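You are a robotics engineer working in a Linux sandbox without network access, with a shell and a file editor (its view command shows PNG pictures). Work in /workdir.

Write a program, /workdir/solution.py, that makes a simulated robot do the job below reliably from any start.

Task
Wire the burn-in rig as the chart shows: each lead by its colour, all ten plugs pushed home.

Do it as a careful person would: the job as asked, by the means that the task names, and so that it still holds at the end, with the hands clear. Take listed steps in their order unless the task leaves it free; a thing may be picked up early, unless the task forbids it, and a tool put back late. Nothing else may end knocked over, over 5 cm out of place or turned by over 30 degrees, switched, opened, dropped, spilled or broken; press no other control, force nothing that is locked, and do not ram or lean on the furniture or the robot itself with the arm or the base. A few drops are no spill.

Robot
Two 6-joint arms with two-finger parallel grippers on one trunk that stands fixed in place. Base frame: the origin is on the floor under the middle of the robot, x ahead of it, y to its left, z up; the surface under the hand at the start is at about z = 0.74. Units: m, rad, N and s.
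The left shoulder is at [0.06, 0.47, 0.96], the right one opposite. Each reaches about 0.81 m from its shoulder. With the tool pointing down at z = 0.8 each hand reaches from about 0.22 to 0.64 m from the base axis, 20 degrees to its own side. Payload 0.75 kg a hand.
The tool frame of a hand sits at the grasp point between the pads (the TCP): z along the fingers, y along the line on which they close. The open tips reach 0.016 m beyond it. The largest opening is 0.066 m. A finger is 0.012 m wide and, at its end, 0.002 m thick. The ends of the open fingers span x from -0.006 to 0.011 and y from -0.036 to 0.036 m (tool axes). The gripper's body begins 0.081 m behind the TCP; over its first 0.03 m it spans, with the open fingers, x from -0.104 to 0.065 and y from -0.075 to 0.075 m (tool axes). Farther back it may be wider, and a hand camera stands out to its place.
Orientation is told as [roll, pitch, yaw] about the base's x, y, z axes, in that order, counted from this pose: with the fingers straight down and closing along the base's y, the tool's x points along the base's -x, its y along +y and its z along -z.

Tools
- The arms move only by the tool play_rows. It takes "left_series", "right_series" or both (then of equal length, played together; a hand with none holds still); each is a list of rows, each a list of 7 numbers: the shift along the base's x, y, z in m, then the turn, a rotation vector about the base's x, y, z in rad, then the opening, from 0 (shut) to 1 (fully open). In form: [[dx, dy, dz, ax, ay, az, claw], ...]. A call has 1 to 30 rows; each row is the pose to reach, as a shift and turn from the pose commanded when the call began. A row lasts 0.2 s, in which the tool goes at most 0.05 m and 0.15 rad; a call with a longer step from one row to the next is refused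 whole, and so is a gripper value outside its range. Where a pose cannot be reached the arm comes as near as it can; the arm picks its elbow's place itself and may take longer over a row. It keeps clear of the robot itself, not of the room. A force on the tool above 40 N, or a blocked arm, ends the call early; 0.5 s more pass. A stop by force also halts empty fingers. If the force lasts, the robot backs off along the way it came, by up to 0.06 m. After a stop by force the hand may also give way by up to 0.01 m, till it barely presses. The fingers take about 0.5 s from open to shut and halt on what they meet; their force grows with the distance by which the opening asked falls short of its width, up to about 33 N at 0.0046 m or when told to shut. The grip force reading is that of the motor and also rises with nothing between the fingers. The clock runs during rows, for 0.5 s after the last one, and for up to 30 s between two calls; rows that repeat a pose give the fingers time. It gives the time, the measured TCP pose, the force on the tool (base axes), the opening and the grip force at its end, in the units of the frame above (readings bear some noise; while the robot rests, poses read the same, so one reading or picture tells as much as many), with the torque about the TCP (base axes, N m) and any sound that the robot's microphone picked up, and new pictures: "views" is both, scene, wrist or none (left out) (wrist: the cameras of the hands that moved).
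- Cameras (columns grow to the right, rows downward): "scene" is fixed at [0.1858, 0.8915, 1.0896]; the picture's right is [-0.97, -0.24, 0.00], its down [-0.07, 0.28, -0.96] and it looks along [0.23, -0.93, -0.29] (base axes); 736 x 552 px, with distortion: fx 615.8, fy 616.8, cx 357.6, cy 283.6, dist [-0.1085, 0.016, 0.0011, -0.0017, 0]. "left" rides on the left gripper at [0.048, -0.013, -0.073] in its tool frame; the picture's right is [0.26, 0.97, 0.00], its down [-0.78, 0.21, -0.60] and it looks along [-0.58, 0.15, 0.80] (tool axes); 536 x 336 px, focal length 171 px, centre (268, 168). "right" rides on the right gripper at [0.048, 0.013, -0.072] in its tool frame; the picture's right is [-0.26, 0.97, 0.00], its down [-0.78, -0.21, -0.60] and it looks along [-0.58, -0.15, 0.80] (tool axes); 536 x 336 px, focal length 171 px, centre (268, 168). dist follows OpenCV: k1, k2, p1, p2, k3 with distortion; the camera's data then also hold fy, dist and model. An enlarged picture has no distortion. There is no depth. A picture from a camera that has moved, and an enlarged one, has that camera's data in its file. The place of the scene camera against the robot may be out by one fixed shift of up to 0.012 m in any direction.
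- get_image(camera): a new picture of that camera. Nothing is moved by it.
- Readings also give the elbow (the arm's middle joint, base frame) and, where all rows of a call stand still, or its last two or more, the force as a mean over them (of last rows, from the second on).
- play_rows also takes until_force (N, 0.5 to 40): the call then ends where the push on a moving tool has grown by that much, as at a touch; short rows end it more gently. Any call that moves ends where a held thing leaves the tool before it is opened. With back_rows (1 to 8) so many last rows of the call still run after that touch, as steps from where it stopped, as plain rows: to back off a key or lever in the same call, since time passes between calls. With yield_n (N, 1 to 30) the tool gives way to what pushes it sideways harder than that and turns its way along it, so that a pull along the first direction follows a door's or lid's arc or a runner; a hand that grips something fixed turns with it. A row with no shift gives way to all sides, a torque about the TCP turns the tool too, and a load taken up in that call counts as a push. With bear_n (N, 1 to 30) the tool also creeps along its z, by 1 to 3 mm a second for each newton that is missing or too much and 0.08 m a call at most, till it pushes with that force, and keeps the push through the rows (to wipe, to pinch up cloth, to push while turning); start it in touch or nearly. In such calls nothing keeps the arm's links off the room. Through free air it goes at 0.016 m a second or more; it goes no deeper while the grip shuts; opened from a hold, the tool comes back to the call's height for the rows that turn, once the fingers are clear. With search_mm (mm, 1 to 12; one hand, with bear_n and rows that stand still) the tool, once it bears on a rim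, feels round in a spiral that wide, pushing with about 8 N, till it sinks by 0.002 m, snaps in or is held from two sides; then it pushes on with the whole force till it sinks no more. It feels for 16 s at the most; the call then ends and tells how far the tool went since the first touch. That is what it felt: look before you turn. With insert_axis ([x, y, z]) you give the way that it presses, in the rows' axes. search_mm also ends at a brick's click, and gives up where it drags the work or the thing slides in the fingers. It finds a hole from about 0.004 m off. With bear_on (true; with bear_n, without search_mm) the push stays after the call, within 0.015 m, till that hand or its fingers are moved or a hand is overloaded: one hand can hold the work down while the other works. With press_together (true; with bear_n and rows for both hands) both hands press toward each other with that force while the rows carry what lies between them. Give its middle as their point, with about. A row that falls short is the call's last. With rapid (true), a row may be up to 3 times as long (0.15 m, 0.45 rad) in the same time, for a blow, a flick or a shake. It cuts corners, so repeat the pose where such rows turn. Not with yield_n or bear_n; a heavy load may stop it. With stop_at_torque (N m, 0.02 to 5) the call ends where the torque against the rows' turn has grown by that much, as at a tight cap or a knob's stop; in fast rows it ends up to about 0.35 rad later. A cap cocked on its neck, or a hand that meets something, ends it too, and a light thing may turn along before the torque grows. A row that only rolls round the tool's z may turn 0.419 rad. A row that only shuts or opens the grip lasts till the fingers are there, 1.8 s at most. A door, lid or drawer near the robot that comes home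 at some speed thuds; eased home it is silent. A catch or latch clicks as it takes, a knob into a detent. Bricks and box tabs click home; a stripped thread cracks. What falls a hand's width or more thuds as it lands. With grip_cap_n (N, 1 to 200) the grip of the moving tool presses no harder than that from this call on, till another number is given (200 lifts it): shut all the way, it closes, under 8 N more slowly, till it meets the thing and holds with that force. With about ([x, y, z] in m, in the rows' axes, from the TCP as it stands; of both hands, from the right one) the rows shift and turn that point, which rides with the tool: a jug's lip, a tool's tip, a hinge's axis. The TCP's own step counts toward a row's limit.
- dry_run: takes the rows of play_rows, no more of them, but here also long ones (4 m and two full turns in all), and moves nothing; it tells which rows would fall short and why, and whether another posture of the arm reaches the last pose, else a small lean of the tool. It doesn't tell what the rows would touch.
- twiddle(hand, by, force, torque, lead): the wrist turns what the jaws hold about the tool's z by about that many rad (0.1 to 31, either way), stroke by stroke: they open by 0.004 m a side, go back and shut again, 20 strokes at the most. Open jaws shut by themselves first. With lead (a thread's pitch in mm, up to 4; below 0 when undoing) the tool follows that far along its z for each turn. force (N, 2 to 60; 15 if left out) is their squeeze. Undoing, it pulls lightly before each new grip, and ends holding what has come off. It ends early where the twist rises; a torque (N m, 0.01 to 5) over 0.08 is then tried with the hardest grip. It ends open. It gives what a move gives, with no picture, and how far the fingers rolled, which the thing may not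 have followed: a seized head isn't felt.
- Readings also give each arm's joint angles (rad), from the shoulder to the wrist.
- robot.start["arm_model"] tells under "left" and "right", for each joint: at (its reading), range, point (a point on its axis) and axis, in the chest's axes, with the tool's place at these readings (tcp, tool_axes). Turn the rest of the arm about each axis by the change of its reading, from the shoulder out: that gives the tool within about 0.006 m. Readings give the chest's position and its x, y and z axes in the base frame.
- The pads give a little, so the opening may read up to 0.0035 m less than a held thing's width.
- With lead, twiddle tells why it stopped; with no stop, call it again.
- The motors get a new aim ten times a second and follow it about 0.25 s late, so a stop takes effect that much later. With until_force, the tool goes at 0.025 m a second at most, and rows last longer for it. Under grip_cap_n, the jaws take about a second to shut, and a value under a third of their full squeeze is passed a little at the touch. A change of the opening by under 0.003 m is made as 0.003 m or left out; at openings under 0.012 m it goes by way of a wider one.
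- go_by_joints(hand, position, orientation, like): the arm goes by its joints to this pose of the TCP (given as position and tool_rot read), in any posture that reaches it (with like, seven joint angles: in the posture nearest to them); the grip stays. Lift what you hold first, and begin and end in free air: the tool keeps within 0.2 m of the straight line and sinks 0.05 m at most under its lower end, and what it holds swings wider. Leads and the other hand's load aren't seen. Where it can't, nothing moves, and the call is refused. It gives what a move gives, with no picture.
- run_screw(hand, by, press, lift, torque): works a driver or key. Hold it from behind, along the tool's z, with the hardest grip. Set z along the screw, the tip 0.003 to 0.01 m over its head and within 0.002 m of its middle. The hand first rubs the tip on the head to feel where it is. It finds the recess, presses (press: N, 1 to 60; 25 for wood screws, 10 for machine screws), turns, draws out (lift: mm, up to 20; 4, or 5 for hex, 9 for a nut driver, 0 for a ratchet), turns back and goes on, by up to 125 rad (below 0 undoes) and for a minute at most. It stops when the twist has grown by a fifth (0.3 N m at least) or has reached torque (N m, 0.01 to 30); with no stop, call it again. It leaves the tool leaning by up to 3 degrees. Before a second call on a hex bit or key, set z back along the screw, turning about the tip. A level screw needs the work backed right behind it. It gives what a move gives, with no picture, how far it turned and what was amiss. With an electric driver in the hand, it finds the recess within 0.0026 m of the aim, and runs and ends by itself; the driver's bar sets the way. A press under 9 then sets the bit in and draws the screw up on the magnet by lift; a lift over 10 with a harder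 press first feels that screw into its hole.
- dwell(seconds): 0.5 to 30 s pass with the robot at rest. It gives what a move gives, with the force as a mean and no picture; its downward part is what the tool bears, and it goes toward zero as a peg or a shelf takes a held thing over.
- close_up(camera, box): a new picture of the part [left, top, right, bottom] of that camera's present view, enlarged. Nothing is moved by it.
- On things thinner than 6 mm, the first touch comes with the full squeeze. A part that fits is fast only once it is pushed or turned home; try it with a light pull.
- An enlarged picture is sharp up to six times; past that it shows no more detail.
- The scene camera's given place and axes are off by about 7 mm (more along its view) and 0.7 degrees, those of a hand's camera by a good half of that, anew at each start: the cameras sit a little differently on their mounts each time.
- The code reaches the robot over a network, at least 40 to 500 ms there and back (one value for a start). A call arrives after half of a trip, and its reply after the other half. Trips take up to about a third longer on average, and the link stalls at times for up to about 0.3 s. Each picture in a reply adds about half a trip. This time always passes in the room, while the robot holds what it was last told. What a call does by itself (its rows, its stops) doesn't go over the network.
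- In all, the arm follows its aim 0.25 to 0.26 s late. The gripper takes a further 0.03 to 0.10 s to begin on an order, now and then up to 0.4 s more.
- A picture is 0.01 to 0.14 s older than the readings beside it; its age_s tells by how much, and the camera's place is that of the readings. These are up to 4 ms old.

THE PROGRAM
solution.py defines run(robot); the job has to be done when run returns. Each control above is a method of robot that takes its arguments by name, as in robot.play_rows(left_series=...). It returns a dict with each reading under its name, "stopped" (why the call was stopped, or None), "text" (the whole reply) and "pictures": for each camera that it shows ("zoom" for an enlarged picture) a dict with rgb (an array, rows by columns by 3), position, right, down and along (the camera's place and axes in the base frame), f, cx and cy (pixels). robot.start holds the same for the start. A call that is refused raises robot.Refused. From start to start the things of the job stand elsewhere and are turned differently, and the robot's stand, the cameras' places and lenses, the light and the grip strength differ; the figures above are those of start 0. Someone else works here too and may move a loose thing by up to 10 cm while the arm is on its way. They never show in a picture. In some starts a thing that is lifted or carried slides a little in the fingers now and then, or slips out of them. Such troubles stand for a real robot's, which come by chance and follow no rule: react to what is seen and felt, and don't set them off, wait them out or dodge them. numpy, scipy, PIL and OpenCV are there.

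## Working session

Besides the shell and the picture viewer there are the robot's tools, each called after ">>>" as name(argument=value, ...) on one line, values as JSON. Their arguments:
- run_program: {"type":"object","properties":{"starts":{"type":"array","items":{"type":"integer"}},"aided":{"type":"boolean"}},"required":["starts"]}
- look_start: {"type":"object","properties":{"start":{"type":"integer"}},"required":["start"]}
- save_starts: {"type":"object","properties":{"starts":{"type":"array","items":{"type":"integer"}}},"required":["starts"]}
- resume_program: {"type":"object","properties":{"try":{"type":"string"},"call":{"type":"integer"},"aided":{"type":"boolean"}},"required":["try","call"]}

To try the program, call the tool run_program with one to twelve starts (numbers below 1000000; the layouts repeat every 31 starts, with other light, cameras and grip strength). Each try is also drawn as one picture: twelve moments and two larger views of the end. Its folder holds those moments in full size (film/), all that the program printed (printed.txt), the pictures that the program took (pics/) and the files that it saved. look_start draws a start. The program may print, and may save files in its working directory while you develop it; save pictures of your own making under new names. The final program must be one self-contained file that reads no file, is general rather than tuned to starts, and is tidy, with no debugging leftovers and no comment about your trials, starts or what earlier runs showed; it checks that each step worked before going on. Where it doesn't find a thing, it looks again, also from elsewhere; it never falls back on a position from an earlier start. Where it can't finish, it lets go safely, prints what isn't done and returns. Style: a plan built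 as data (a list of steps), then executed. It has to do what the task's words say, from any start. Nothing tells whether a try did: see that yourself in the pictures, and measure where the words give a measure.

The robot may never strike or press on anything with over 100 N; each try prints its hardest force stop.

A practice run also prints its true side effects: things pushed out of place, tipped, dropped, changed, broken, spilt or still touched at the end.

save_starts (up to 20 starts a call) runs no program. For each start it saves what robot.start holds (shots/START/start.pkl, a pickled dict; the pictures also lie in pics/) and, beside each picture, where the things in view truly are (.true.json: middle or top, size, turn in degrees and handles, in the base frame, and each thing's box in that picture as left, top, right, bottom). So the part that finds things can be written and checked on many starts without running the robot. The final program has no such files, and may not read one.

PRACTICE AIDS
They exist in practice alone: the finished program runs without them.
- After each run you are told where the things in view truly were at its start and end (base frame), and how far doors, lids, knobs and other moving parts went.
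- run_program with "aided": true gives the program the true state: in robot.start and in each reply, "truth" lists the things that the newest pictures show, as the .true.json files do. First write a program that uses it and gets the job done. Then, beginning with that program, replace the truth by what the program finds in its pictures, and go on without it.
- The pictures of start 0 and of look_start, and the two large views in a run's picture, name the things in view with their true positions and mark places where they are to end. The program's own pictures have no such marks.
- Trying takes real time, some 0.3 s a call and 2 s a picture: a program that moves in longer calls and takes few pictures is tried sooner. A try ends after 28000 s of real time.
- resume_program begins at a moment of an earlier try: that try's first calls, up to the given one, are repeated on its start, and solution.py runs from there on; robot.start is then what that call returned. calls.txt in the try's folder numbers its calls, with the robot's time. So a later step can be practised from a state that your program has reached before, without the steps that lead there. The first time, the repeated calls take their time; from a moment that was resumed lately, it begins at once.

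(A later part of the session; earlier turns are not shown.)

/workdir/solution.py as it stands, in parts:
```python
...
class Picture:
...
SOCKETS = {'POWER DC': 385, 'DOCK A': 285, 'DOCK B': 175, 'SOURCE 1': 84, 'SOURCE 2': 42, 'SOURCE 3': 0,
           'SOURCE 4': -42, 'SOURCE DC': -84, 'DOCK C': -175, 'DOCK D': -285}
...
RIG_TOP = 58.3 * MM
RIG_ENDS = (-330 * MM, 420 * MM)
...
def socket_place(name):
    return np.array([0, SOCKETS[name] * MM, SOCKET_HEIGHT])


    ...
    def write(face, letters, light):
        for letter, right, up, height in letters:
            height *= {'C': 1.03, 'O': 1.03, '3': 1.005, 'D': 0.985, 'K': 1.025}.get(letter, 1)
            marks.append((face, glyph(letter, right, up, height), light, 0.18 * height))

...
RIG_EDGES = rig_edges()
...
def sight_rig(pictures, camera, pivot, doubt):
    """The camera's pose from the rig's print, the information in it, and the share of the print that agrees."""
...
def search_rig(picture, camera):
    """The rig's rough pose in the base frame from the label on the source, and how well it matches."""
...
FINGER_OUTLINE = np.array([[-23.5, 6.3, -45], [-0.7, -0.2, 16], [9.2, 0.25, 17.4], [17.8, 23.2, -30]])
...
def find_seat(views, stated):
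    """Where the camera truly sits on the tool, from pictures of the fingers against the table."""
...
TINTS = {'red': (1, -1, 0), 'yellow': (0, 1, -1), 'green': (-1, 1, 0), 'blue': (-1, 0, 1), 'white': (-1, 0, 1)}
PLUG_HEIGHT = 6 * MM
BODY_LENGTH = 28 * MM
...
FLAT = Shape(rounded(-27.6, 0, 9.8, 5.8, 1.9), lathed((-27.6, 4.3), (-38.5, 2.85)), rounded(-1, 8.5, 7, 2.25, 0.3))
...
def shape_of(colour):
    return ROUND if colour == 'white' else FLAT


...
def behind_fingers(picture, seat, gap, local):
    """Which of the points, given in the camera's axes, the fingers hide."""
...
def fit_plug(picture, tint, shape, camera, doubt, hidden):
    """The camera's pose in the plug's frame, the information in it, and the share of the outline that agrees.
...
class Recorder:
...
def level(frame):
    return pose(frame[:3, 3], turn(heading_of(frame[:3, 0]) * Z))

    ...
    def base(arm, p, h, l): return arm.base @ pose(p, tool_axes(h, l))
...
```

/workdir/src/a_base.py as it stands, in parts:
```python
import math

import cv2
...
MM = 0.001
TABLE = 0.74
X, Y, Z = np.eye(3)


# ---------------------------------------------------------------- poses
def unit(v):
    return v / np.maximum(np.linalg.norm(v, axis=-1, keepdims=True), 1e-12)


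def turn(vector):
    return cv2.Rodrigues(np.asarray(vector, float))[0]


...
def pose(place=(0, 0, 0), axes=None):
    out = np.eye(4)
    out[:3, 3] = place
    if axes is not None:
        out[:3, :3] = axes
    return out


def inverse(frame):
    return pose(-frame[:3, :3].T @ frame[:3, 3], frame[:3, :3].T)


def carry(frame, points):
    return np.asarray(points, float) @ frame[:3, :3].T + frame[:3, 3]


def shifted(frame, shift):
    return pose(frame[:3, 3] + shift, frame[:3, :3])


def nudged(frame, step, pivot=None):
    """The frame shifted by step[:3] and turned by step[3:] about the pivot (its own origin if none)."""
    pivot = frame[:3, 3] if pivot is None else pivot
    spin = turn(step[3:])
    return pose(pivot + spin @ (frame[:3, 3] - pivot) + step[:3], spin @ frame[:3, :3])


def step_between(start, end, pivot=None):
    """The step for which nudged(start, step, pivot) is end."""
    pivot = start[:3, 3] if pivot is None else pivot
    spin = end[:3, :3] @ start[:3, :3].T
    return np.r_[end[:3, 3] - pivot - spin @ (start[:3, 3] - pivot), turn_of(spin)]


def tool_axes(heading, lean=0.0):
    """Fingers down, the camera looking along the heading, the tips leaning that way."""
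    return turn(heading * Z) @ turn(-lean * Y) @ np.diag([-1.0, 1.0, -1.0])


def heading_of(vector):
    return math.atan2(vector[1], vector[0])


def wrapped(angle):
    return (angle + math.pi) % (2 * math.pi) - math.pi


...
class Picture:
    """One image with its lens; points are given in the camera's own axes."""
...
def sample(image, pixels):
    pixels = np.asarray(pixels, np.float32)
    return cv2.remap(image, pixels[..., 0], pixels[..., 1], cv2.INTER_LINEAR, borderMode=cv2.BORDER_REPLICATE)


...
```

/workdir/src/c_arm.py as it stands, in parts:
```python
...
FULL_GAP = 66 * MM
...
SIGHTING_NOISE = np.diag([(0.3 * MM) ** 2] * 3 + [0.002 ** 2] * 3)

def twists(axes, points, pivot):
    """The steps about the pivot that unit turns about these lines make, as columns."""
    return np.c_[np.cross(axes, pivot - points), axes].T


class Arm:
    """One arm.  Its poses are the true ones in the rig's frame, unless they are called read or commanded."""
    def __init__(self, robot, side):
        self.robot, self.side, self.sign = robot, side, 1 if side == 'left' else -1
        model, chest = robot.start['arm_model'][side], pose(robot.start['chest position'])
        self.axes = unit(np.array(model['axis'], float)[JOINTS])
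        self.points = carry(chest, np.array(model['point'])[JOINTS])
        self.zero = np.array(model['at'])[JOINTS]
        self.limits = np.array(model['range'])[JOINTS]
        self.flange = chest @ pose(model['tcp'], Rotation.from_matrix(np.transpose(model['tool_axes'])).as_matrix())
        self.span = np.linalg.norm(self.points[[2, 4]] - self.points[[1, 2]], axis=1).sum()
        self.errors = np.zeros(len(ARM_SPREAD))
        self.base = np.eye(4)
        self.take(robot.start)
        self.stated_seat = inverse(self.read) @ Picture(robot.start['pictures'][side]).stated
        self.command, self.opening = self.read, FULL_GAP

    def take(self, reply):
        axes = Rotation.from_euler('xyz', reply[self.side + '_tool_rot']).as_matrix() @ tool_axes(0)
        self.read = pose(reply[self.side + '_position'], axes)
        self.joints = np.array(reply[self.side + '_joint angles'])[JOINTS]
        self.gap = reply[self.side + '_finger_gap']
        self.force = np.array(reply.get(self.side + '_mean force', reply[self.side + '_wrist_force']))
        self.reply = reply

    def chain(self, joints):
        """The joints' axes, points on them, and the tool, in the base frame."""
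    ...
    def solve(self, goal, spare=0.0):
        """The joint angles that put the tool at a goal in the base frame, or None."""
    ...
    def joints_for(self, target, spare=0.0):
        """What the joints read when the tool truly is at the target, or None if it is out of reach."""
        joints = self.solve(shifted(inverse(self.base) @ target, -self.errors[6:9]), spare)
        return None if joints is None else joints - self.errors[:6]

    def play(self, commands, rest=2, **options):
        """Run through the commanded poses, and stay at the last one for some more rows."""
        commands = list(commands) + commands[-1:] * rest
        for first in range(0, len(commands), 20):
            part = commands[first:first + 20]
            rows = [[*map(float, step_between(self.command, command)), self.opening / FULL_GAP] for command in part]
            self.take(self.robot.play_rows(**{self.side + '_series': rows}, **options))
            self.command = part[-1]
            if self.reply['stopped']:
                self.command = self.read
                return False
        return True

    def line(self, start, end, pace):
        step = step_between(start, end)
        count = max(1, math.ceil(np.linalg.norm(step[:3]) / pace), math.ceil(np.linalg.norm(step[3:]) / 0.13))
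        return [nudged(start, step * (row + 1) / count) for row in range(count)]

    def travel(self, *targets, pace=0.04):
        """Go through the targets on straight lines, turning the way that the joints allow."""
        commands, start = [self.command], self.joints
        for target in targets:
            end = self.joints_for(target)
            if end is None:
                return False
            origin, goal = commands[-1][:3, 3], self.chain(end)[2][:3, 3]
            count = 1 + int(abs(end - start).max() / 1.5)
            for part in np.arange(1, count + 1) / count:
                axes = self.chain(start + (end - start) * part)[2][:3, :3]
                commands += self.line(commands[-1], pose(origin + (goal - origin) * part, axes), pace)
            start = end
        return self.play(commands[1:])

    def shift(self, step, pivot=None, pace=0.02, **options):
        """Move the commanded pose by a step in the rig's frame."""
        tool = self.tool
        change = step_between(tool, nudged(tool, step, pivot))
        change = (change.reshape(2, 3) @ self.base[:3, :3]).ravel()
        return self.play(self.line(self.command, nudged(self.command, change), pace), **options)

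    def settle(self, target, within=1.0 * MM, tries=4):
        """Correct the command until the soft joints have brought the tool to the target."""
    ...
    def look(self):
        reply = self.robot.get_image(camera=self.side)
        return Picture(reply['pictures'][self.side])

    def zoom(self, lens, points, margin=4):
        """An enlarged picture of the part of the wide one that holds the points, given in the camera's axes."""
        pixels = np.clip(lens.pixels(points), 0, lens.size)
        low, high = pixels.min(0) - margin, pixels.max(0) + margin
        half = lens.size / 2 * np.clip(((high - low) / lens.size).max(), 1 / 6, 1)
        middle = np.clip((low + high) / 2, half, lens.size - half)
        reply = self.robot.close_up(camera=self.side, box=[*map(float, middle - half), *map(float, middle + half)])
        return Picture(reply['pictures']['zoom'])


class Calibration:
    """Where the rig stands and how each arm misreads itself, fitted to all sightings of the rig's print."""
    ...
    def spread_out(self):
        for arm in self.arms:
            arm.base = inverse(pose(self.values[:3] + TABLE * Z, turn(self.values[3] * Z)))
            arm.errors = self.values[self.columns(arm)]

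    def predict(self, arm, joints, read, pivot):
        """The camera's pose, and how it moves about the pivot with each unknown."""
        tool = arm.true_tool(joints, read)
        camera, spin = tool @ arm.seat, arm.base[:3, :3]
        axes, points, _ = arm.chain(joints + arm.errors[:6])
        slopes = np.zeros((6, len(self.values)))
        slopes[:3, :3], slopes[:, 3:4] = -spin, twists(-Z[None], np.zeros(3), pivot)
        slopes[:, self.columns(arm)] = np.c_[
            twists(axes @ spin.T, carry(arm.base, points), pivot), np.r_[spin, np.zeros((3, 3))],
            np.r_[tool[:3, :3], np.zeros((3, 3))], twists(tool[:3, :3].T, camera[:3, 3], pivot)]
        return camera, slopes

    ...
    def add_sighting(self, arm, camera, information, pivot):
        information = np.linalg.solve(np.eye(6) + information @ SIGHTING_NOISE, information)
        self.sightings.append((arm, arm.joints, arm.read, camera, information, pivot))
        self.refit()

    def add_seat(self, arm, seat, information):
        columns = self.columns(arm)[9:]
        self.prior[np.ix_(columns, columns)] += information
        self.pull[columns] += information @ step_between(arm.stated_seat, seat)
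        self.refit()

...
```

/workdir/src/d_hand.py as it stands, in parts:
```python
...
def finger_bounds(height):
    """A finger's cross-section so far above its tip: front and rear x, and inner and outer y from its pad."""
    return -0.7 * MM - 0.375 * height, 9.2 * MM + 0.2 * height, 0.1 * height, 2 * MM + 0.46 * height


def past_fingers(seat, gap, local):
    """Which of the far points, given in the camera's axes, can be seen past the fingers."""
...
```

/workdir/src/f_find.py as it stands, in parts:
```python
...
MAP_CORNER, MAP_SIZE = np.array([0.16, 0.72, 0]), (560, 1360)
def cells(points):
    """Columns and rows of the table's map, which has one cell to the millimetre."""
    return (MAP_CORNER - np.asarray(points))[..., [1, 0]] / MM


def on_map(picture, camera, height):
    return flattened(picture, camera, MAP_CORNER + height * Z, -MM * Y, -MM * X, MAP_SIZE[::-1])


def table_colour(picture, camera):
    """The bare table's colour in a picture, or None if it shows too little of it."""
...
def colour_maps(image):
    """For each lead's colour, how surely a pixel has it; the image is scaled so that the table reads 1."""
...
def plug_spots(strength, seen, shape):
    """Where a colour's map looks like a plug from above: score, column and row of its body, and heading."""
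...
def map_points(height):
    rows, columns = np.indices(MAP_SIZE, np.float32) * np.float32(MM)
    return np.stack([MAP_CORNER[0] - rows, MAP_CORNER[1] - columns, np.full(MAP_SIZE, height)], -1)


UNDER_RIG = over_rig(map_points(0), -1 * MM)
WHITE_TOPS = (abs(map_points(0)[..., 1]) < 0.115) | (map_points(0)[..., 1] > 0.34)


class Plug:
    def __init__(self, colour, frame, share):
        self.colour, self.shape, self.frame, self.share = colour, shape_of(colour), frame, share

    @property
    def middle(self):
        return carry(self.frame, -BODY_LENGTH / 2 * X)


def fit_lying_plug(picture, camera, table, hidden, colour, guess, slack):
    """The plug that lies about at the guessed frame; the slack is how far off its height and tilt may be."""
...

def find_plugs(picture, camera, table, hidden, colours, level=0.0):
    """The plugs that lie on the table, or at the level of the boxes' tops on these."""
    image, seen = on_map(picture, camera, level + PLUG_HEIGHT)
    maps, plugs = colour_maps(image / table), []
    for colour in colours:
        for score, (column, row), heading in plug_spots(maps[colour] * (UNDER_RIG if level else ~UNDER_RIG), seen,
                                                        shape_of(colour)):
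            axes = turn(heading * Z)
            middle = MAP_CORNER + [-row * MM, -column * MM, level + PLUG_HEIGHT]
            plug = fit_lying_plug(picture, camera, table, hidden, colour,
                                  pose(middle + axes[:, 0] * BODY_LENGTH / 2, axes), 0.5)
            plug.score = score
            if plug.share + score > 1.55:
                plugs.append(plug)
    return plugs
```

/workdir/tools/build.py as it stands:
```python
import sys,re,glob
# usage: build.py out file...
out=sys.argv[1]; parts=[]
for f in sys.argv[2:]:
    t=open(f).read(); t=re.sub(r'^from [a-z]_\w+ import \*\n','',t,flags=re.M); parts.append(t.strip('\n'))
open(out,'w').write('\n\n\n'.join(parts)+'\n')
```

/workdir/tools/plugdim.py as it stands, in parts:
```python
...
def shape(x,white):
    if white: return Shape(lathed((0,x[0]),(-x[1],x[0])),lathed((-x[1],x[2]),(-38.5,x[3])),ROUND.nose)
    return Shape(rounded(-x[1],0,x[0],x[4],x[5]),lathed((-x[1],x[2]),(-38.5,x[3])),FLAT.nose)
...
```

View /workdir/v/t.png

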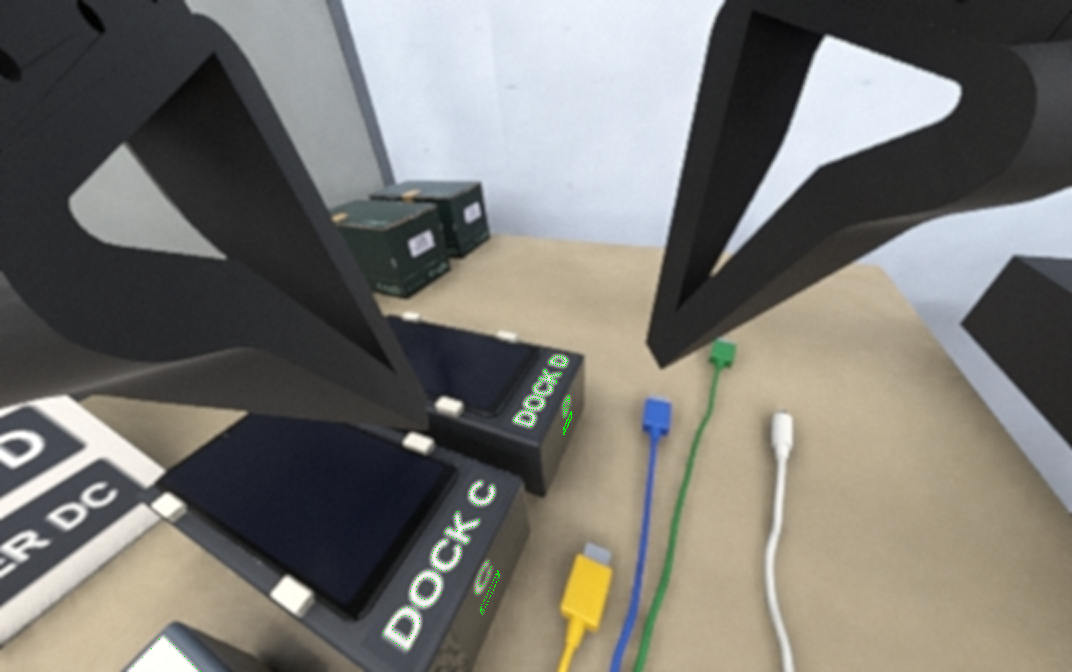

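```bash
cd /workdir && python - <<'EOF'
s=open('src/c_arm.py').read()
a=s.index('    def play(self'); b=s.index('    def line(self')
s=s[:a]+'''    def play(self, commands, rest=1, **options):
        """Run through the commanded poses and stay at the last one for some rows; False if it was stopped."""
        commands = list(commands) + commands[-1:] * rest
        for first in range(0, len(commands), 20):
            part = commands[first:first + 20]
            rows = [[*map(float, step_between(self.command, command)), self.opening / FULL_GAP] for command in part]
            self.take(self.robot.play_rows(**{self.side + '_series': rows}, **options))
            self.command = part[-1]
            if self.reply['stopped']:
                self.command = self.read
                return False
        return True

'''+s[b:]
a=s.index('    def travel(self'); b=s.index('    def shift(self')
s=s[:a]+'''    def within_reach(self, target):
        """The joint angles for the target, drawn toward the shoulder as far as need be, or None."""
        inward = unit(carry(self.base, self.points[1]) - target[:3, 3]) * [1, 1, 0]
        tries = (self.joints_for(shifted(target, inward * draw)) for draw in np.arange(0, 0.1, 0.01))
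        return next((joints for joints in tries if joints is not None), None)

    def travel(self, *targets, pace=0.04):
        """Go through the targets on straight lines, turning the way that the joints allow."""
        self.command = nudged(self.command, 0.3 * step_between(self.command, self.read))
        commands, start = [self.command], self.joints
        for target in targets:
            end = self.within_reach(target)
            if end is None:
                return False
            origin, goal = commands[-1][:3, 3], self.chain(end)[2][:3, 3]
            count = 1 + int(abs(end - start).max() / 1.5)
            for part in np.arange(1, count + 1) / count:
                axes = self.chain(start + (end - start) * part)[2][:3, :3]
                commands += self.line(commands[-1], pose(origin + (goal - origin) * part, axes), pace)
            start = end
        return self.play(commands[1:], rest=2)

'''+s[b:]
s=s.replace('''    def shift(self, step, pivot=None, pace=0.02, **options):
        """Move the commanded pose by a step in the rig's frame."""
        tool = self.tool
        change = step_between(tool, nudged(tool, step, pivot))
        change = (change.reshape(2, 3) @ self.base[:3, :3]).ravel()
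''','''    def shift(self, step, pace=0.02, **options):
        """Move the commanded pose by a step in the rig's frame."""
        change = (np.reshape(step, (2, 3)) @ self.base[:3, :3]).ravel()
''')
s=s.replace('''        self.command, self.opening = self.read, FULL_GAP
''','''        self.command, self.opening = self.read, FULL_GAP
        self.lens = Picture(robot.start['pictures'][side])
        self.table = np.full(3, 150.0)
''').replace('''        self.stated_seat = inverse(self.read) @ Picture(robot.start['pictures'][side]).stated
''','').replace('''        self.table = np.full(3, 150.0)
''','''        self.stated_seat = inverse(self.read) @ self.lens.stated
        self.table = np.full(3, 150.0)
''')
s=s.replace('''    def zoom(self, lens, points, margin=4):
        """An enlarged picture of the part of the wide one that holds the points, given in the camera's axes."""
        pixels = np.clip(lens.pixels(points), 0, lens.size)
        low, high = pixels.min(0) - margin, pixels.max(0) + margin
''','''    def zoom(self, points):
        """An enlarged picture of the part of the wide one that holds the points."""
        lens = self.lens
        pixels = np.clip(lens.pixels(carry(inverse(self.camera), points)), 0, lens.size)
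        low, high = pixels.min(0) - 4, pixels.max(0) + 4
''')
open('src/c_arm.py','w').write(s)

s=open('src/f_find.py').read()
s=s.replace('''WHITE_TOPS = (abs(map_points(0)[..., 1]) < 0.115) | (map_points(0)[..., 1] > 0.34)
''','')
a=s.index('def find_plugs')
s=s[:a]+'''def find_plugs(picture, camera, table, hidden, colours, level=0.0, slack=0.5):
    """The plugs that lie on the table, or at the level of the boxes' tops on these; the colours' maps; their extent."""
    image, seen = on_map(picture, camera, level + PLUG_HEIGHT)
    allowed = UNDER_RIG if level else ~UNDER_RIG
    maps, plugs = {colour: strength * allowed for colour, strength in colour_maps(image / table).items()}, []
    for colour in colours:
        for score, (column, row), heading in plug_spots(maps[colour], seen, shape_of(colour)):
            axes = turn(heading * Z)
            middle = MAP_CORNER + [-row * MM, -column * MM, level + PLUG_HEIGHT]
            plug = fit_lying_plug(picture, camera, table, hidden, colour,
                                  pose(middle + axes[:, 0] * BODY_LENGTH / 2, axes), slack)
            trace('spot', colour, score, plug.share, plug.frame[:3, 3] / MM, math.degrees(heading))  # DEV
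            plug.share = (plug.share + score) / 2
            if plug.share > 0.78:
                plugs.append(plug)
    return plugs, maps, seen
'''
s=s.replace('''        self.colour, self.shape, self.frame, self.share = colour, shape_of(colour), frame, share

    @property
    def middle(self):
        return carry(self.frame, -BODY_LENGTH / 2 * X)
''','''        self.colour, self.shape, self.frame, self.share = colour, shape_of(colour), frame, share
        self.middle = carry(frame, -BODY_LENGTH / 2 * X)
        self.level = pose(frame[:3, 3], turn(heading_of(frame[:3, 0]) * Z))
''')
open('src/f_find.py','w').write(s)
s=open('src/a_base.py').read()
s=s.replace("X, Y, Z = np.eye(3)\n","X, Y, Z = np.eye(3)\ntrace = lambda *a: None  # DEV\n").replace("import math\n","import itertools\nimport math\n")
open('src/a_base.py','w').write(s)
EOF
cat > src/g_plan.py <<'EOF'
from f_find import *
# ---------------------------------------------------------------- choosing grips and places

TOE, HEEL = FINGER_OUTLINE[1:3] * [MM, 0, MM]
STAND_FRONT, STAND_TOP = 0.18, 0.84
SEATED = np.array([-2.0, 0, 1.0]) * MM


def seated_frame(socket):
    return pose(socket_place(socket) + SEATED)


def corners(low, high, counts=(2, 2, 2)):
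    return np.stack(np.meshgrid(*map(np.linspace, low, high, counts)), -1).reshape(-1, 3)


def hand_points(arm, gap):
    """Points on the fingers, the gripper's body and the camera, in the tool's frame."""
    heights = np.array([0, 8, 16, 26, 36, 46, 58, 72]) * MM
    front, rear, _, outer = finger_bounds(heights)
    fingers = [np.c_[x, side * (gap / 2 + outer), 16.5 * MM - heights]
               for x in (front, (front + rear) / 2, rear) for side in (1, -1)]
    return np.concatenate([*fingers, corners([-0.104, -0.075, -0.14], [0.065, 0.075, -0.081], (5, 5, 2)),
                           arm.seat[:3, 3] + corners([-0.015] * 3, [0.015] * 3)])


def clearance(arm, tool, gap, sockets):
    """How far the hand is from the boxes, the plugs in these sockets, and the robot's own stand."""
    points = carry(tool, hand_points(arm, gap))
    boxes = [([0, RIG_ENDS[0], -1], [0.2, RIG_ENDS[1], RIG_TOP + 2 * MM])]
    boxes += [(socket_place(name) - [0.045, 0.01, 0.006], socket_place(name) + [0, 0.01, 0.007]) for name in sockets]
    distances = [np.maximum(low - points, points - high).max(1) for low, high in boxes]
    x, y, z = carry(inverse(arm.base), points).T
    distances.append(np.maximum(x - STAND_FRONT, z - STAND_TOP))
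    distances.append(np.maximum(np.hypot(x - arm.points[1, 0], abs(y) - abs(arm.points[1, 1])) - 0.11, z - 1.0))
    return np.min(distances)


def at_ease(arm, tool):
    """Whether the arm reaches the pose with room to spare and without a straight wrist."""
    joints = arm.joints_for(tool, spare=0.01)
    return joints is not None and joints[4] > 0.2 and abs(joints[3]) < 1.6


class Grip:
    """A way to take a lying plug: the tool's pose in the plug's frame with the finger tips on the table."""

    def __init__(self, arm, width, margin, back, lean, flip, roll, direct, cost):
        axes = turn(roll * X) @ tool_axes(flip, lean)
        toe, heel = axes @ TOE, axes @ HEEL
        self.arm, self.width, self.opening, self.back, self.direct, self.cost = arm, width, width + margin, back, direct, cost
        self.kind = (arm.side, back, flip, direct)
        self.info = (arm.side, 'direct' if direct else 'relay', back / MM, lean, flip, roll, margin / MM)  # DEV
        rise = (self.opening / 2 + 2 * MM) * abs(math.sin(roll)) - min(toe[2], heel[2])
        self.frame = pose([-back, 0, rise - PLUG_HEIGHT] - (toe + heel) / 2 * [1, 1, 0], axes)


def grips(arms, shape, relays=True):
    """Grips that can put the plug in straight away, and those that can only move it to a better place."""
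    body = 2 * shape.half_width
    for arm, (margin, tight) in itertools.product(arms, ((12 * MM, 0), (7 * MM, 1.5))):
        for back, lean in itertools.product((14 * MM, 11 * MM, 19 * MM), (0.45, 0.55, 0.35, 0.62, 0.27)):
            yield Grip(arm, body, margin, back, lean, 0, 0, True, tight + 8 * abs(lean - 0.44) + 300 * abs(back - 14 * MM))
        for flip, lean in itertools.product((0, math.pi) * relays, (0.0, 0.2, 0.4)):
            cost = 8 + tight + flip / 4 + lean
            for back, roll in itertools.product((14 * MM, 7 * MM, 21 * MM), (0, 0.11, -0.11, 0.22, -0.22)):
                yield Grip(arm, body, margin, back, lean, flip, roll, False, cost + 10 * abs(roll) + 100 * abs(back - 14 * MM))
            for back, roll in itertools.product((38 * MM, 50 * MM), (0, 0.25, -0.25, 0.43, -0.43)):
                yield Grip(arm, 6 * MM, margin, back, lean, flip, roll, False, cost + 3 * abs(roll) + 110 * back)


def covered(clutter, frame, low, high):
    """How many square millimetres of an oblong in the frame hold something."""
    points = np.mgrid[low[0]:high[0]:MM, low[1]:high[1]:MM, 0:1].reshape(3, -1).T
    return float(sample(clutter, cells(carry(frame, points))[None]).sum())


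def crowding(clutter, frame, grip):
    """How much of other leads lies where the fingers come down and close, from 0 to 1."""
    half = grip.opening / 2 + 3 * MM
    return min(1.0, covered(clutter, frame, (-grip.back - 7 * MM, -half), (-grip.back + 7 * MM, half)) / 30)


def can_insert(arm, frame, gap, socket, taken):
    """Whether a hand whose pose in the plug's frame is this one can push it into the socket."""
    tool = seated_frame(socket) @ frame
    return (clearance(arm, tool, gap, taken) > 1 * MM
            and at_ease(arm, shifted(tool, 5 * MM * X)) and at_ease(arm, shifted(tool, -45 * MM * X)))


def best_grip(choices, frame, socket, clutter, taken, failed=()):
    """The cheapest of the grips that the arm can make on a plug at this frame, and its cost; or None."""
    rated = []
    for grip in choices:
        room = clearance(grip.arm, frame @ grip.frame, grip.opening, taken)
        if room > -1 * MM:
            rated.append((grip.cost + 12 * crowding(clutter, frame, grip) + 1500 * max(0, 5 * MM - room)
                          + 5 * failed.count(grip.kind), grip))
    for cost, grip in sorted(rated, key=lambda pair: pair[0]):
        if at_ease(grip.arm, frame @ grip.frame) and (
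                not grip.direct or can_insert(grip.arm, grip.frame, grip.width + 9 * MM, socket, taken)):
            return grip, cost
    return None, math.inf


def best_place(arms, plug, grip, socket, clutter, taken, anchor, tether):
    """A clear place where the plug can be laid with this grip and from which it can go into the socket, or None.

    It lies no farther than the tether from the anchor, the lead's other end.
    """
    direct = [choice for choice in grips(arms, plug.shape, relays=False) if choice.cost < 1.6
              and can_insert(choice.arm, choice.frame, choice.width + 9 * MM, socket, taken)]
    crowd = cv2.blur(clutter, (31, 31)) + cv2.blur(clutter, (61, 61))
    heading, rated = heading_of(plug.frame[:3, 0]), []
    for middle in np.mgrid[-0.24:-0.06:0.012, -0.45:0.55:0.015, PLUG_HEIGHT:1].reshape(3, -1).T:
        cost = 60 * float(sample(crowd, cells(middle)[None, None])[0, 0]) + 12 * np.linalg.norm(middle - plug.middle)
        cost += 100 * max(0, np.linalg.norm(middle - anchor) - tether) + 4 * abs(middle[1] - socket_place(socket)[1])
        cost += 30 * (np.linalg.norm(middle - plug.middle) < 0.03)
        rated += [(cost + 1.5 * abs(wrapped(way - heading)), middle, way) for way in np.radians([0, 45, -45, 90, -90])]
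    for cost, middle, way in sorted(rated, key=lambda entry: entry[0])[:2500]:
        axes = turn(way * Z)
        frame = pose(middle + axes[:, 0] * BODY_LENGTH / 2, axes)
        if (at_ease(grip.arm, frame @ grip.frame)
                and clearance(grip.arm, frame @ grip.frame, grip.opening, taken) > 10 * MM
                and any(all(at_ease(choice.arm, frame @ slip @ choice.frame)
                            and clearance(choice.arm, frame @ slip @ choice.frame, choice.opening, taken) > 8 * MM
                            for slip in (pose(axes=turn(0.25 * Z)), pose(axes=turn(-0.25 * Z))))
                        for choice in direct)):
            return frame
    return None


def wiring_order(chart, plugs):
    """The (colour, socket, plug's place) to work through, so that no plug gets buried and no lead dragged."""
    jobs = []
    for colour, sockets in chart.items():
        sockets = sorted(sockets, key=SOCKETS.get)
        places = sorted((plug.middle for plug in plugs if plug.colour == colour), key=lambda place: place[1])
        if len(places) < 2:
            nearest = min(sockets, key=lambda name: min([abs(socket_place(name)[1] - p[1]) for p in places], default=0))
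            places = [places[0] if places and name == nearest else None for name in sockets]
        jobs += [(colour, socket, place) for socket, place in zip(sockets, places)]

    def cost(job):
        colour, socket, place = job
        if place is None:
            return 1000
        mouth, others = socket_place(socket), [other for other in jobs if other is not job and other[2] is not None]
        buried = sum(p[0] > -0.11 and abs(p[1] - mouth[1]) < 0.055 for _, _, p in others)
        drag = sum(max(0, np.linalg.norm(mouth - p) - np.linalg.norm(place - p)) for c, _, p in others if c == colour)
        return 10 * buried + 100 * drag - 20 * place[0]

    order = []
    while jobs:
        order.append(jobs.pop(int(np.argmin([cost(job) for job in jobs]))))
    return order
EOF
cat > src/h_job.py <<'EOF'
from g_plan import *
# ---------------------------------------------------------------- the job

CLEAR_HEIGHT = 0.14
CARRY_HEIGHT = 0.085
PLUG_BOX = corners([-0.05, -0.022, -0.012], [0.02, 0.022, 0.012])


def viewpoint(arm, target, distance, heading, lean):
    """The tool's pose for which the target lies amid the part of the picture that the fingers leave clear."""
    axes = tool_axes(heading, lean)
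    return pose(target - axes @ (arm.seat[:3, 3] + distance * unit(np.array([-0.16, 0, 1]))), axes)


def raised(frame, height):
    return shifted(frame, max(0, height - frame[2, 3]) * Z)


def slide(shift):
    return np.r_[shift, 0, 0, 0]


class Job:
    def __init__(self, robot):
        self.arms = [Arm(robot, side) for side in ('left', 'right')]
        self.calibration = Calibration(self.arms)
        self.busy = None
        self.chart, self.seated, self.plugs = {}, {}, []
        self.cords = {colour: np.zeros(MAP_SIZE, np.float32) for colour in TINTS}
        self.fresh = np.zeros(MAP_SIZE, bool)

    # ------------------------------------------------------------ moving about

    def park(self, arm):
        arm.travel(raised(arm.tool, CLEAR_HEIGHT) if arm is self.busy else arm.tool,
                   arm.base @ pose([0.3, 0.45 * arm.sign, 1.0], tool_axes(0)))
        self.busy = None if arm is self.busy else self.busy
        return True

    def go(self, arm, target, height=CLEAR_HEIGHT, pace=0.04):
        """Rise, go across and come down to the target, once the other arm is out of the way."""
        if self.busy not in (None, arm):
            self.park(self.busy)
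        self.busy, start = arm, arm.tool
        while height < 0.2:
            step = step_between(raised(start, height), raised(target, height))
            if all(clearance(arm, nudged(raised(start, height), part * step), arm.gap, ()) > 5 * MM
                   for part in np.linspace(0, 1, 12)):
                break
            height += 0.015
        return arm.travel(raised(start, height), raised(target, height), target, pace=pace)

    def lower(self, arm, target):
        """Come down to the target or to a touch; how far above the target the tool then is."""
        arm.settle(shifted(target, 17 * MM * Z), 0.8 * MM, 6)
        for _ in range(5):
            miss = step_between(arm.tool, target)
            if miss[2] > -1 * MM:
                break
            if not arm.shift(miss * [0.6, 0.6, 1, 0.6, 0.6, 0.6] - slide(1.5 * MM * Z), 5 * MM, rest=0, until_force=4):
                break
        return arm.tool[2, 3] - target[2, 3]

    # ------------------------------------------------------------ knowing where the hands are

    def sight(self, arm, pictures):
        """Correct the calibration by the rig's print in these pictures."""
        pivot = arm.tool[:3, 3]
        unhidden = past_fingers(arm.seat, arm.gap, carry(inverse(arm.camera), RIG_EDGES[0]))
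        camera, information, share = sight_rig(pictures, arm.camera, pivot, self.calibration.doubt(arm, pivot), unhidden)
        trace('sight', share, step_between(arm.camera, camera, pivot) / MM)  # DEV
        if share > 0.55:
            self.calibration.add_sighting(arm, camera, information, pivot)
        return share > 0.55

    def find_camera(self, arm):
        """Measure how the camera sits on the hand, from the fingers in its picture."""
        for y in (0.25, 0.35, 0.15):
            self.go(arm, arm.base @ pose([0.33, y * arm.sign, 0.86], tool_axes(1.3 * arm.sign, -0.1)), 0)
            views = []
            for gap in (20 * MM, FULL_GAP):
                arm.grip(gap)
                views.append((arm.look(), arm.gap))
            seat, information, agreeing = find_seat(views, arm.stated_seat)
            trace('seat', agreeing, step_between(arm.stated_seat, seat) / MM)  # DEV
            if agreeing > 100:
                self.calibration.add_seat(arm, seat, loosened(information, 2))
                return True
        return False

    def find_rig(self, arm):
        """Find the rig by the source's label, then sight its print from several sides."""
        pivot, doubt = np.array([0.03, 0, RIG_TOP]), np.diag(np.array([0.004, 0.004, 0.008, 0.035, 0.035, 0.025]) ** 2)
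        for y, distance, lean in ((0.02, 0.3, 0.5), (0.1, 0.34, 0.4), (-0.06, 0.36, 0.55)):
            self.go(arm, arm.base @ viewpoint(arm, np.array([0.52, y * arm.sign, 0.8]), distance, 0, lean), 0)
            wide, in_base = arm.look(), inverse(arm.base) @ arm.camera
            rig, _ = search_rig(wide, in_base)
            pictures = [wide, arm.zoom(carry(arm.base @ rig, corners([0, -0.11, 0.03], [0.11, 0.11, RIG_TOP])))]
            camera, share = inverse(rig) @ in_base, 0.0
            for _ in range(3):
                unhidden = past_fingers(arm.seat, arm.gap, carry(inverse(camera), RIG_EDGES[0]))
                camera, information, share = sight_rig(pictures, camera, pivot, doubt, unhidden)
            trace('lock', share)  # DEV
            if share > 0.75:
                break
        else:
            return False
        if not self.calibration.sightings:
            self.calibration.place_rig(rig)
        self.calibration.add_sighting(arm, camera, loosened(information, 25), pivot)
        sighted = 0
        for y, distance, heading, lean in ((0.03, 0.17, -0.3, 0.6), (0.25, 0.16, 0.1, 0.5), (0.2, 0.2, 0.9, 0.3)):
            self.go(arm, viewpoint(arm, np.array([0, y * arm.sign, 0.045]), distance, heading * arm.sign, lean), 0)
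            sighted += self.sight(arm, [arm.look()])
        return sighted >= 2

    # ------------------------------------------------------------ looking for plugs

    def hidden(self, arm, picture):
        return lambda local: behind_fingers(picture, arm.seat, arm.gap, local)

    def lying_plugs(self, arm, picture, colours, level=0.0, slack=0.5):
        table, camera = table_colour(picture, arm.camera), arm.camera
        arm.table = arm.table if table is None else table
        plugs, maps, seen = find_plugs(picture, camera, arm.table, self.hidden(arm, picture), colours, level, slack)

        def is_seated(plug):
            ray = unit(plug.middle - camera[:3, 3])
            return any(np.linalg.norm(np.cross(socket_place(socket) - BODY_LENGTH / 2 * X - camera[:3, 3], ray)) < 0.012
                       for socket, colour in self.seated.items() if colour == plug.colour)

        return [plug for plug in plugs if not is_seated(plug)], maps, seen

    def look_down(self, y, x=0.355, on_boxes=False):
        """Look at a strip of the table from above, and note the plugs and cords in it."""
        target = np.array([x, np.clip(carry(inverse(self.arms[0].base), y * Y)[1], -0.55, 0.55), TABLE])
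        arm = self.busy if self.busy and abs(target[1]) < 0.06 else self.arms[int(target[1] < 0)]
        arm.opening = FULL_GAP
        self.go(arm, arm.base @ viewpoint(arm, target, 0.42, 1.57 * arm.sign, -0.16))
        picture = arm.zoom(carry(arm.base, target + np.outer([-0.2, 0.2], X) + 0.08 * on_boxes * X))
        self.sight(arm, [picture])
        plugs, maps, seen = self.lying_plugs(arm, picture, list(TINTS))
        for colour, strength in maps.items():
            self.cords[colour][seen] = strength[seen] > 0.6
        self.fresh |= seen
        if on_boxes:
            plugs += self.lying_plugs(arm, picture, list(TINTS), RIG_TOP)[0]
        for plug in plugs:
            self.plugs = [known for known in self.plugs if known.colour != plug.colour
                          or np.linalg.norm(known.middle - plug.middle) > 0.03] + [plug]
        return plugs

    def sweep(self, ys, enough, **options):
        for y in ys:
            if enough():
                break
            self.look_down(y, **options)

    def survey(self, arm):
        """Look over the arm's half of the table."""
        middle = carry(arm.base, [0.355, 0, TABLE])[1]
        self.sweep(middle + arm.sign * np.array([0.05, 0.18, 0.31, 0.44]), lambda: False)
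        return True

    def find(self, colour, count):
        """Search the whole table, and then the boxes' tops, until so many free plugs of the colour are known."""
        def enough():
            return sum(plug.colour == colour for plug in self.plugs) >= count

        side = self.busy.sign if self.busy else 1
        self.sweep(side * np.arange(0.55, -0.56, -0.11), enough, x=0.39, on_boxes=True)
        self.sweep(side * np.arange(-0.5, 0.51, 0.125), enough, x=0.3)
        return enough()

    def complete_survey(self):
        return all([self.find(colour, 2) for colour in self.chart])

    def locate(self, colour, place):
        """The free plug of this colour that lies nearest the place where it was last seen, or None."""
        self.plugs = [plug for plug in self.plugs if plug.colour != colour]
        if place is not None:
            for shift in (0, 0.1, -0.1):
                self.look_down(place[1] + shift, on_boxes=place[2] > 0.04)
                near = [plug for plug in self.plugs if plug.colour == colour and np.linalg.norm(plug.middle - place) < 0.15]
                if near:
                    return min(near, key=lambda plug: np.linalg.norm(plug.middle - place))
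        self.find(colour, 2 - list(self.seated.values()).count(colour))
        return min((plug for plug in self.plugs if plug.colour == colour), default=None,
                   key=lambda plug: 0 if place is None else np.linalg.norm(plug.middle - place))

    def clutter(self, colour):
        return np.max([cord for other, cord in self.cords.items() if other != colour], 0)

    def measure_plug(self, arm, picture, colour, guess, doubt):
        """The plug's frame near the guessed one, and the share of its outline that agrees."""
        camera, _, share = fit_plug(picture, np.array(TINTS[colour]) * 150 / arm.table, shape_of(colour),
                                    inverse(guess) @ arm.camera, np.diag(np.square(doubt)), self.hidden(arm, picture))
        return arm.camera @ inverse(camera), share

    def measure_held(self, arm, colour, held):
        """How the plug sits in the fingers, as its frame in the tool's, or None if it isn't made out."""
        guess = arm.tool @ held
        picture = arm.zoom(carry(guess, PLUG_BOX))
        doubt = [2 * MM, 0.7 * MM, 2 * MM, 0.05 if shape_of(colour) is FLAT else 0.001, 0.1, 0.05]
        best = None, 0.0
        for pitch, along, up in sorted(itertools.product((0, 0.25, -0.25, 0.5, -0.5), (0, 6, -6), (0, 5, -5)),
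                                       key=lambda slip: np.abs(slip) @ [24, 1, 1.2]):
            slipped = guess @ nudged(np.eye(4), np.r_[along * MM, 0, up * MM, 0, pitch, 0], -BODY_LENGTH / 2 * X)
            best = max(best, self.measure_plug(arm, picture, colour, slipped, doubt), key=lambda fit: fit[1])
            if best[1] > 0.8:
                break
        trace('held', best[1], best[0] is not None and step_between(np.eye(4), inverse(guess) @ best[0]) / MM)  # DEV
        return inverse(arm.tool) @ best[0] if best[1] > 0.55 else None

    def is_home(self, arm, colour, socket):
        """Whether the picture shows the plug right in its socket."""
        home = seated_frame(socket)
        picture = arm.zoom(carry(home, PLUG_BOX))
        frame, share = self.measure_plug(arm, picture, colour, home, [3 * MM, 1 * MM, 0.7 * MM, 0.02, 0.04, 0.04])
        trace('home?', socket, share, step_between(home, frame) / MM)  # DEV
        return share > 0.5 and np.linalg.norm(frame[:3, 3] - home[:3, 3]) < 3 * MM

    # ------------------------------------------------------------ handling plugs

    def holds(self, arm, width):
        return 0.55 * width - 1 * MM < arm.gap < width + 1 * MM

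    def let_go(self, arm, opening):
        arm.grip(opening)
        arm.shift(slide(0.03 * unit(Z - arm.tool[:3, 2] * [0.5, 0.5, 0])))
        self.fresh[:] = False

    def pick(self, plug, grip):
        """Take the plug from where it lies; its frame in the tool's, or None."""
        arm = grip.arm
        arm.opening = FULL_GAP
        if not self.go(arm, shifted(plug.level @ grip.frame, 0.075 * Z)):
            return None
        picture = arm.zoom(carry(plug.level, PLUG_BOX * [1.5, 2, 1]))
        found = self.lying_plugs(arm, picture, [plug.colour], RIG_TOP * (plug.middle[2] > 0.04), 2.0)[0]
        found = [seen for seen in found if np.linalg.norm(seen.middle - plug.middle) < 12 * MM
                 and seen.frame[:3, 0] @ plug.frame[:3, 0] > 0.95]
        if not found:
            trace('not there')  # DEV
            return None
        plug, arm.opening = found[0], grip.opening
        floor = RIG_TOP + 3 * MM if plug.middle[2] > 0.04 else -3 * MM
        target = shifted(plug.level, (floor + PLUG_HEIGHT - plug.level[2, 3]) * Z) @ grip.frame
        arm.travel(shifted(target, 0.06 * Z), shifted(target, 0.022 * Z), pace=0.02)
        above = self.lower(arm, target)
        trace('lowered', step_between(target, arm.tool) / MM)  # DEV
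        if above < 9 * MM:
            held = inverse(arm.tool) @ plug.frame
            arm.grip(0)
            trace('gripped', arm.gap / MM)  # DEV
            if self.holds(arm, grip.width):
                nose = unit(held[:3, 0] * [1, 0, 1])
                side = Y * np.sign(held[1, 1])
                return pose(held[:3, 3] * [1, 0, 1], np.c_[nose, side, np.cross(nose, side)])
        self.let_go(arm, grip.opening)
        return None

    def lay_down(self, grip, frame):
        """Lay the held plug on the table at this frame."""
        arm, target = grip.arm, shifted(frame @ grip.frame, 1 * MM * Z)
        self.go(arm, shifted(target, 0.022 * Z), CARRY_HEIGHT, 0.02)
        trace('laying', arm.gap / MM)  # DEV
        self.lower(arm, target)
        self.let_go(arm, grip.opening)

    def press(self, arm, force):
        """Feel the plug into the socket and push; whether it snapped home."""
        arm.play([arm.command], rest=2, bear_n=force, search_mm=4, insert_axis=[*map(float, arm.base[0, :3])])
        trace('press', arm.reply['stopped'], arm.reply.get('heard'), arm.force, arm.gap / MM)  # DEV
        return 'snap' in str(arm.reply.get('heard'))

    def insert(self, grip, colour, socket, held):
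        """Carry the held plug to the socket and push it home; whether it snapped in."""
        arm, home = grip.arm, seated_frame(socket)

        def before(distance, height=0.0):
            return shifted(home @ inverse(held), [-distance, 0, height])

        self.go(arm, before(0.05, 0.015), CARRY_HEIGHT, 0.025)
        for _ in range(4):
            for distance in (0.035, 0.02):
                self.sight(arm, [arm.look()])
                held = self.measure_held(arm, colour, held) if self.holds(arm, grip.width) else None
                if held is None or not can_insert(arm, inverse(held), grip.width + 6 * MM, socket, self.seated):
                    return False
                arm.settle(before(distance), 1.5 * MM)
            held = self.measure_held(arm, colour, held) if self.holds(arm, grip.width) else None
            if held is None:
                return False
            nose = shape_of(colour).nose_length
            for distance in nose + np.array([7, 4.5, 2.5, 2]) * MM:
                arm.shift(0.9 * step_between(arm.tool, before(distance)))
            trace('before', step_between(home, arm.tool @ held) / MM)  # DEV
            if self.press(arm, 20):
                return True
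            trace('no snap', step_between(home, arm.tool @ held) / MM)  # DEV
            if (arm.tool @ held)[0, 3] > home[0, 3] - nose + 4 * MM and self.press(arm, 30):
                return True
            arm.shift(slide(-0.025 * X), 0.01)
        return False

    def place_for(self, plug, grip, socket):
        """Where to lay a plug that can't go straight into its socket, chosen on a fresh picture."""
        ends = [socket_place(name) for name, colour in self.seated.items() if colour == plug.colour]
        ends += [other.middle for other in self.plugs if other.colour == plug.colour and other is not plug]
        anchor = ends[0] if ends else plug.middle
        tether = max(0.3, np.linalg.norm(plug.middle - anchor), np.linalg.norm(socket_place(socket) - anchor) + 0.06)
        for _ in range(3):
            frame = best_place(self.arms, plug, grip, socket, self.clutter(plug.colour), self.seated, anchor, tether)
            if frame is None or sample(self.fresh.astype(np.uint8), cells(carry(frame, PLUG_BOX))[None]).all():
                break
            self.look_down(frame[1, 3])
        return frame

    def plug_in(self, colour, socket, place):
        failed = []
        for _ in range(10):
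            trace('TRY', colour, socket)  # DEV
            plug = self.locate(colour, place)
            if plug is None:
                return False
            place = plug.middle
            grip, cost = best_grip(grips(self.arms, plug.shape), plug.level, socket, self.clutter(colour), self.seated, failed)
            if grip is None:
                return False
            spot = None if grip.direct else self.place_for(plug, grip, socket)
            trace('GRIP', plug.frame[:3, 3] / MM, math.degrees(heading_of(plug.frame[:3, 0])), grip.info, cost, spot is not None and (spot[:3, 3] / MM, math.degrees(heading_of(spot[:3, 0]))))  # DEV
            held = self.pick(plug, grip) if grip.direct or spot is not None else None
            if held is None:
                failed.append(grip.kind)
                continue
            arm = grip.arm
            if grip.direct and self.insert(grip, colour, socket, held):
                self.let_go(arm, grip.width + 8 * MM)
                arm.opening = FULL_GAP
                arm.travel(shifted(arm.tool, [-0.02, 0, 0.04]))
                self.is_home(arm, colour, socket)
                self.seated[socket] = colour
                trace('SEATED', socket)  # DEV
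                return True
            if grip.direct:
                trace('INSERT FAILED', arm.gap / MM)  # DEV
                arm.shift(slide(-0.03 * X))
                spot = pose(socket_place(socket) * Y + [-0.08, 0, PLUG_HEIGHT])
            self.lay_down(grip, spot)
            place, failed = spot[:3, 3], []
        return False
EOF
cat > src/z_run.py <<'EOF'
from h_job import *
def run(robot):
    robot = Recorder(robot)
    try: body(robot)
    finally: robot.save()

def body(robot):
    job = Job(robot)
    job.chart = {'red': ('SOURCE 3', 'DOCK A'), 'yellow': ('SOURCE 1', 'DOCK B'), 'green': ('SOURCE 4', 'DOCK C'), 'blue': ('SOURCE 2', 'DOCK D'), 'white': ('SOURCE DC', 'POWER DC')}
    robot.job = job
    for arm in job.arms: job.park(arm)
    for arm in job.arms:
        print(job.find_camera(arm), job.find_rig(arm), job.survey(arm), end=' ')
    print(job.complete_survey(), len(job.plugs))
    for colour, socket, place in wiring_order(job.chart, job.plugs):
        if not job.plug_in(colour, socket, place): print('FAILED', colour, socket)
    for arm in job.arms: job.park(arm)
    print('seated', len(job.seated))
EOF
python - <<'EOF'
s=open('/workdir/src/c_arm.py').read()
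s=s.replace('''def twists(''','''def loosened(information, times=1):
    """The information that is left once the noise of a sighting is allowed for."""
    return np.linalg.solve(np.eye(6) + information @ SIGHTING_NOISE * times, information)


def twists(''')
s=s.replace('''        information = np.linalg.solve(np.eye(6) + information @ SIGHTING_NOISE, information)
        self.sightings.append((arm, arm.joints, arm.read, camera, information, pivot))''','''        self.sightings.append((arm, arm.joints, arm.read, camera, loosened(information), pivot))''')
s=s.replace('''    def predict(self''','''    def place_rig(self, rig):
        self.values[:4] = [*rig[:2, 3], 0, heading_of(rig[:3, 0])]
        self.spread_out()

    def predict(self''')
open('/workdir/src/c_arm.py','w').write(s)
EOF
cat > tools/rec.py <<'EOF'
import pickle
np.set_printoptions(precision=1, suppress=True, linewidth=250)
class Recorder:
    def __init__(s, robot):
        global trace
        s.robot, s.log, s.Refused, s.lines, s.job, s.time, s.pics = robot, [], robot.Refused, [], None, 0, 0
        s.start = robot.start; s.keep('start', {}, robot.start); trace = s.note
    def keep(s, name, kw, o):
        o = dict(o); s.time = o.get('time', s.time)
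        if o.get('pictures'):
            o['pictures'] = {k: dict(v, rgb=cv2.imencode('.png', np.asarray(v['rgb']), [cv2.IMWRITE_PNG_COMPRESSION, 1])[1]) for k, v in o['pictures'].items()}
            if s.job and 'camera' in kw and kw['camera'] != 'scene':
                a = s.job.arms[kw['camera'] == 'right']; o['state'] = dict(camera=a.camera, seat=a.seat, tool=a.tool, gap=a.gap, table=a.table, base=a.base)
        s.log.append((name, kw, o))
        if o.get('pictures'): s.pics = len(s.log) - 1
        if o.get('stopped') and 'search_mm' not in kw and not ('until_force' in kw and 'as was asked;' in o['stopped']): s.note('STOP', o['stopped'])
        if o.get('heard') and 'search_mm' not in kw: s.note('HEARD', o['heard'])
        if 'out of reach' in o.get('text', ''): s.note('REACH', [l for l in o['text'].split('\n') if 'out of reach' in l])
    def note(s, *a):
        def f(v):
            if isinstance(v, (float, np.floating)): return '%.2f' % v
            if isinstance(v, (tuple, list)): return '(' + ' '.join(map(f, v)) + ')'
            return ' '.join(str(v).split())
        s.lines.append('%4.0f #%d ' % (s.time, s.pics) + ' '.join(map(f, a)))
    def __getattr__(s, name):
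        def call(**kw):
            o = getattr(s.robot, name)(**kw); s.keep(name, kw, o); return o
        return call
    def save(s):
        pickle.dump(s.log, open('log.pkl', 'wb')); open('trace.txt', 'w').write('\n'.join(s.lines) + '\n')
EOF
cat > dev.sh <<'EOF'
cd /workdir && python tools/build.py solution.py src/[a-y]_*.py tools/rec.py src/z_run.py && python -c "import solution"
EOF
sh dev.sh; grep -n "seat" runs/010_start1/printed.txt; head -3 runs/010_start*/printed.txt | grep -o "left \[[0-9. ]*" | head -12
```

```text
left [202.     0.68   0.97   0.94   0.86   0.95   0.78   0.73   0.98
left [195.     0.76   0.94   0.91   0.84   0.85   0.81   0.94   0.  
left [199.     0.76   0.96   0.9    0.84   0.78   0.74   0.62   0.89
left [213.     0.56   0.66   0.61   0.43   0.8    0.88   0.97   0.  
left [202.     0.74   0.95   0.95   0.83   0.87   0.81   0.94   0.  
left [201.     0.72   0.98   0.96   0.91   0.96   0.93   0.96   0.  
left [202.     0.8    0.96   0.96   0.87   0.95   0.89   0.96   0.  
left [204.     0.79   0.96   0.94   0.88   0.96   0.75   0.96   0.  
left [204.     0.79   0.95   0.94   0.89   0.95   0.89   0.95   0.  
left [184.     0.81   0.94   0.8    0.78   0.71   0.52   0.39   0.94
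left [193.     0.65   0.96   0.83   0.81   0.78   0.57   0.52   0.24
left [190.     0.46   0.92   0.9    0.84   0.86   0.72   0.67   0.96
```

>>> run_program(starts=[15])

```text
start 15: the program ran to its end; ended at 1208 s after 586 calls; force stops 3, the hardest at 40 N; side effects: none; picture: runs/012_start15/film.png
truly, at the start (base frame, m): red lead middle [0.311, 0.057, 0.743]; red plug middle [0.331, 0.328, 0.746], turned -4.0 degrees; red plug middle [0.29, -0.214, 0.746], turned 176.0 degrees; yellow lead middle [0.415, 0.067, 0.744]; yellow plug middle [0.407, 0.297, 0.746], turned -2.0 degrees; yellow plug middle [0.393, -0.16, 0.748], turned 165.0 degrees; green lead middle [0.241, -0.083, 0.743]; green plug middle [0.24, 0.189, 0.746], turned 0.0 degrees; green plug middle [0.241, -0.354, 0.746], turned -180.0 degrees; blue lead middle [0.401, -0.058, 0.743]; blue plug middle [0.442, 0.206, 0.746], turned 5.0 degrees; blue plug middle [0.352, -0.324, 0.746], turned 171.0 degrees; white lead middle [0.397, -0.094, 0.743]; white plug middle [0.347, 0.259, 0.746], turned 7.0 degrees; white plug middle [0.449, -0.447, 0.746], turned -169.0 degrees; wiring chart middle [0.796, -0.174, 0.873], turned -82.0 degrees
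truly, at the end (base frame, m): red lead middle [0.318, 0.086, 0.754]; red plug middle [0.443, 0.235, 0.77], turned -89.0 degrees; red plug middle [0.443, -0.051, 0.77], turned -87.0 degrees; yellow lead middle [0.326, 0.078, 0.755]; yellow plug middle [0.443, 0.126, 0.77], turned -92.0 degrees; yellow plug middle [0.443, 0.034, 0.77], turned -89.0 degrees; green lead middle [0.304, -0.158, 0.753]; green plug middle [0.443, -0.092, 0.771], turned -90.0 degrees; green plug middle [0.443, -0.225, 0.77], turned -90.0 degrees; blue lead middle [0.379, -0.124, 0.748]; blue plug middle [0.434, 0.136, 0.746], turned -16.0 degrees; blue plug middle [0.443, -0.335, 0.771], turned -90.0 degrees; white lead middle [0.31, 0.085, 0.748]; white plug middle [0.444, 0.335, 0.77], turned -90.0 degrees; white plug middle [0.442, -0.134, 0.77], turned -89.0 degrees
True True True True True True True 10
FAILED blue SOURCE 2
seated 9
```

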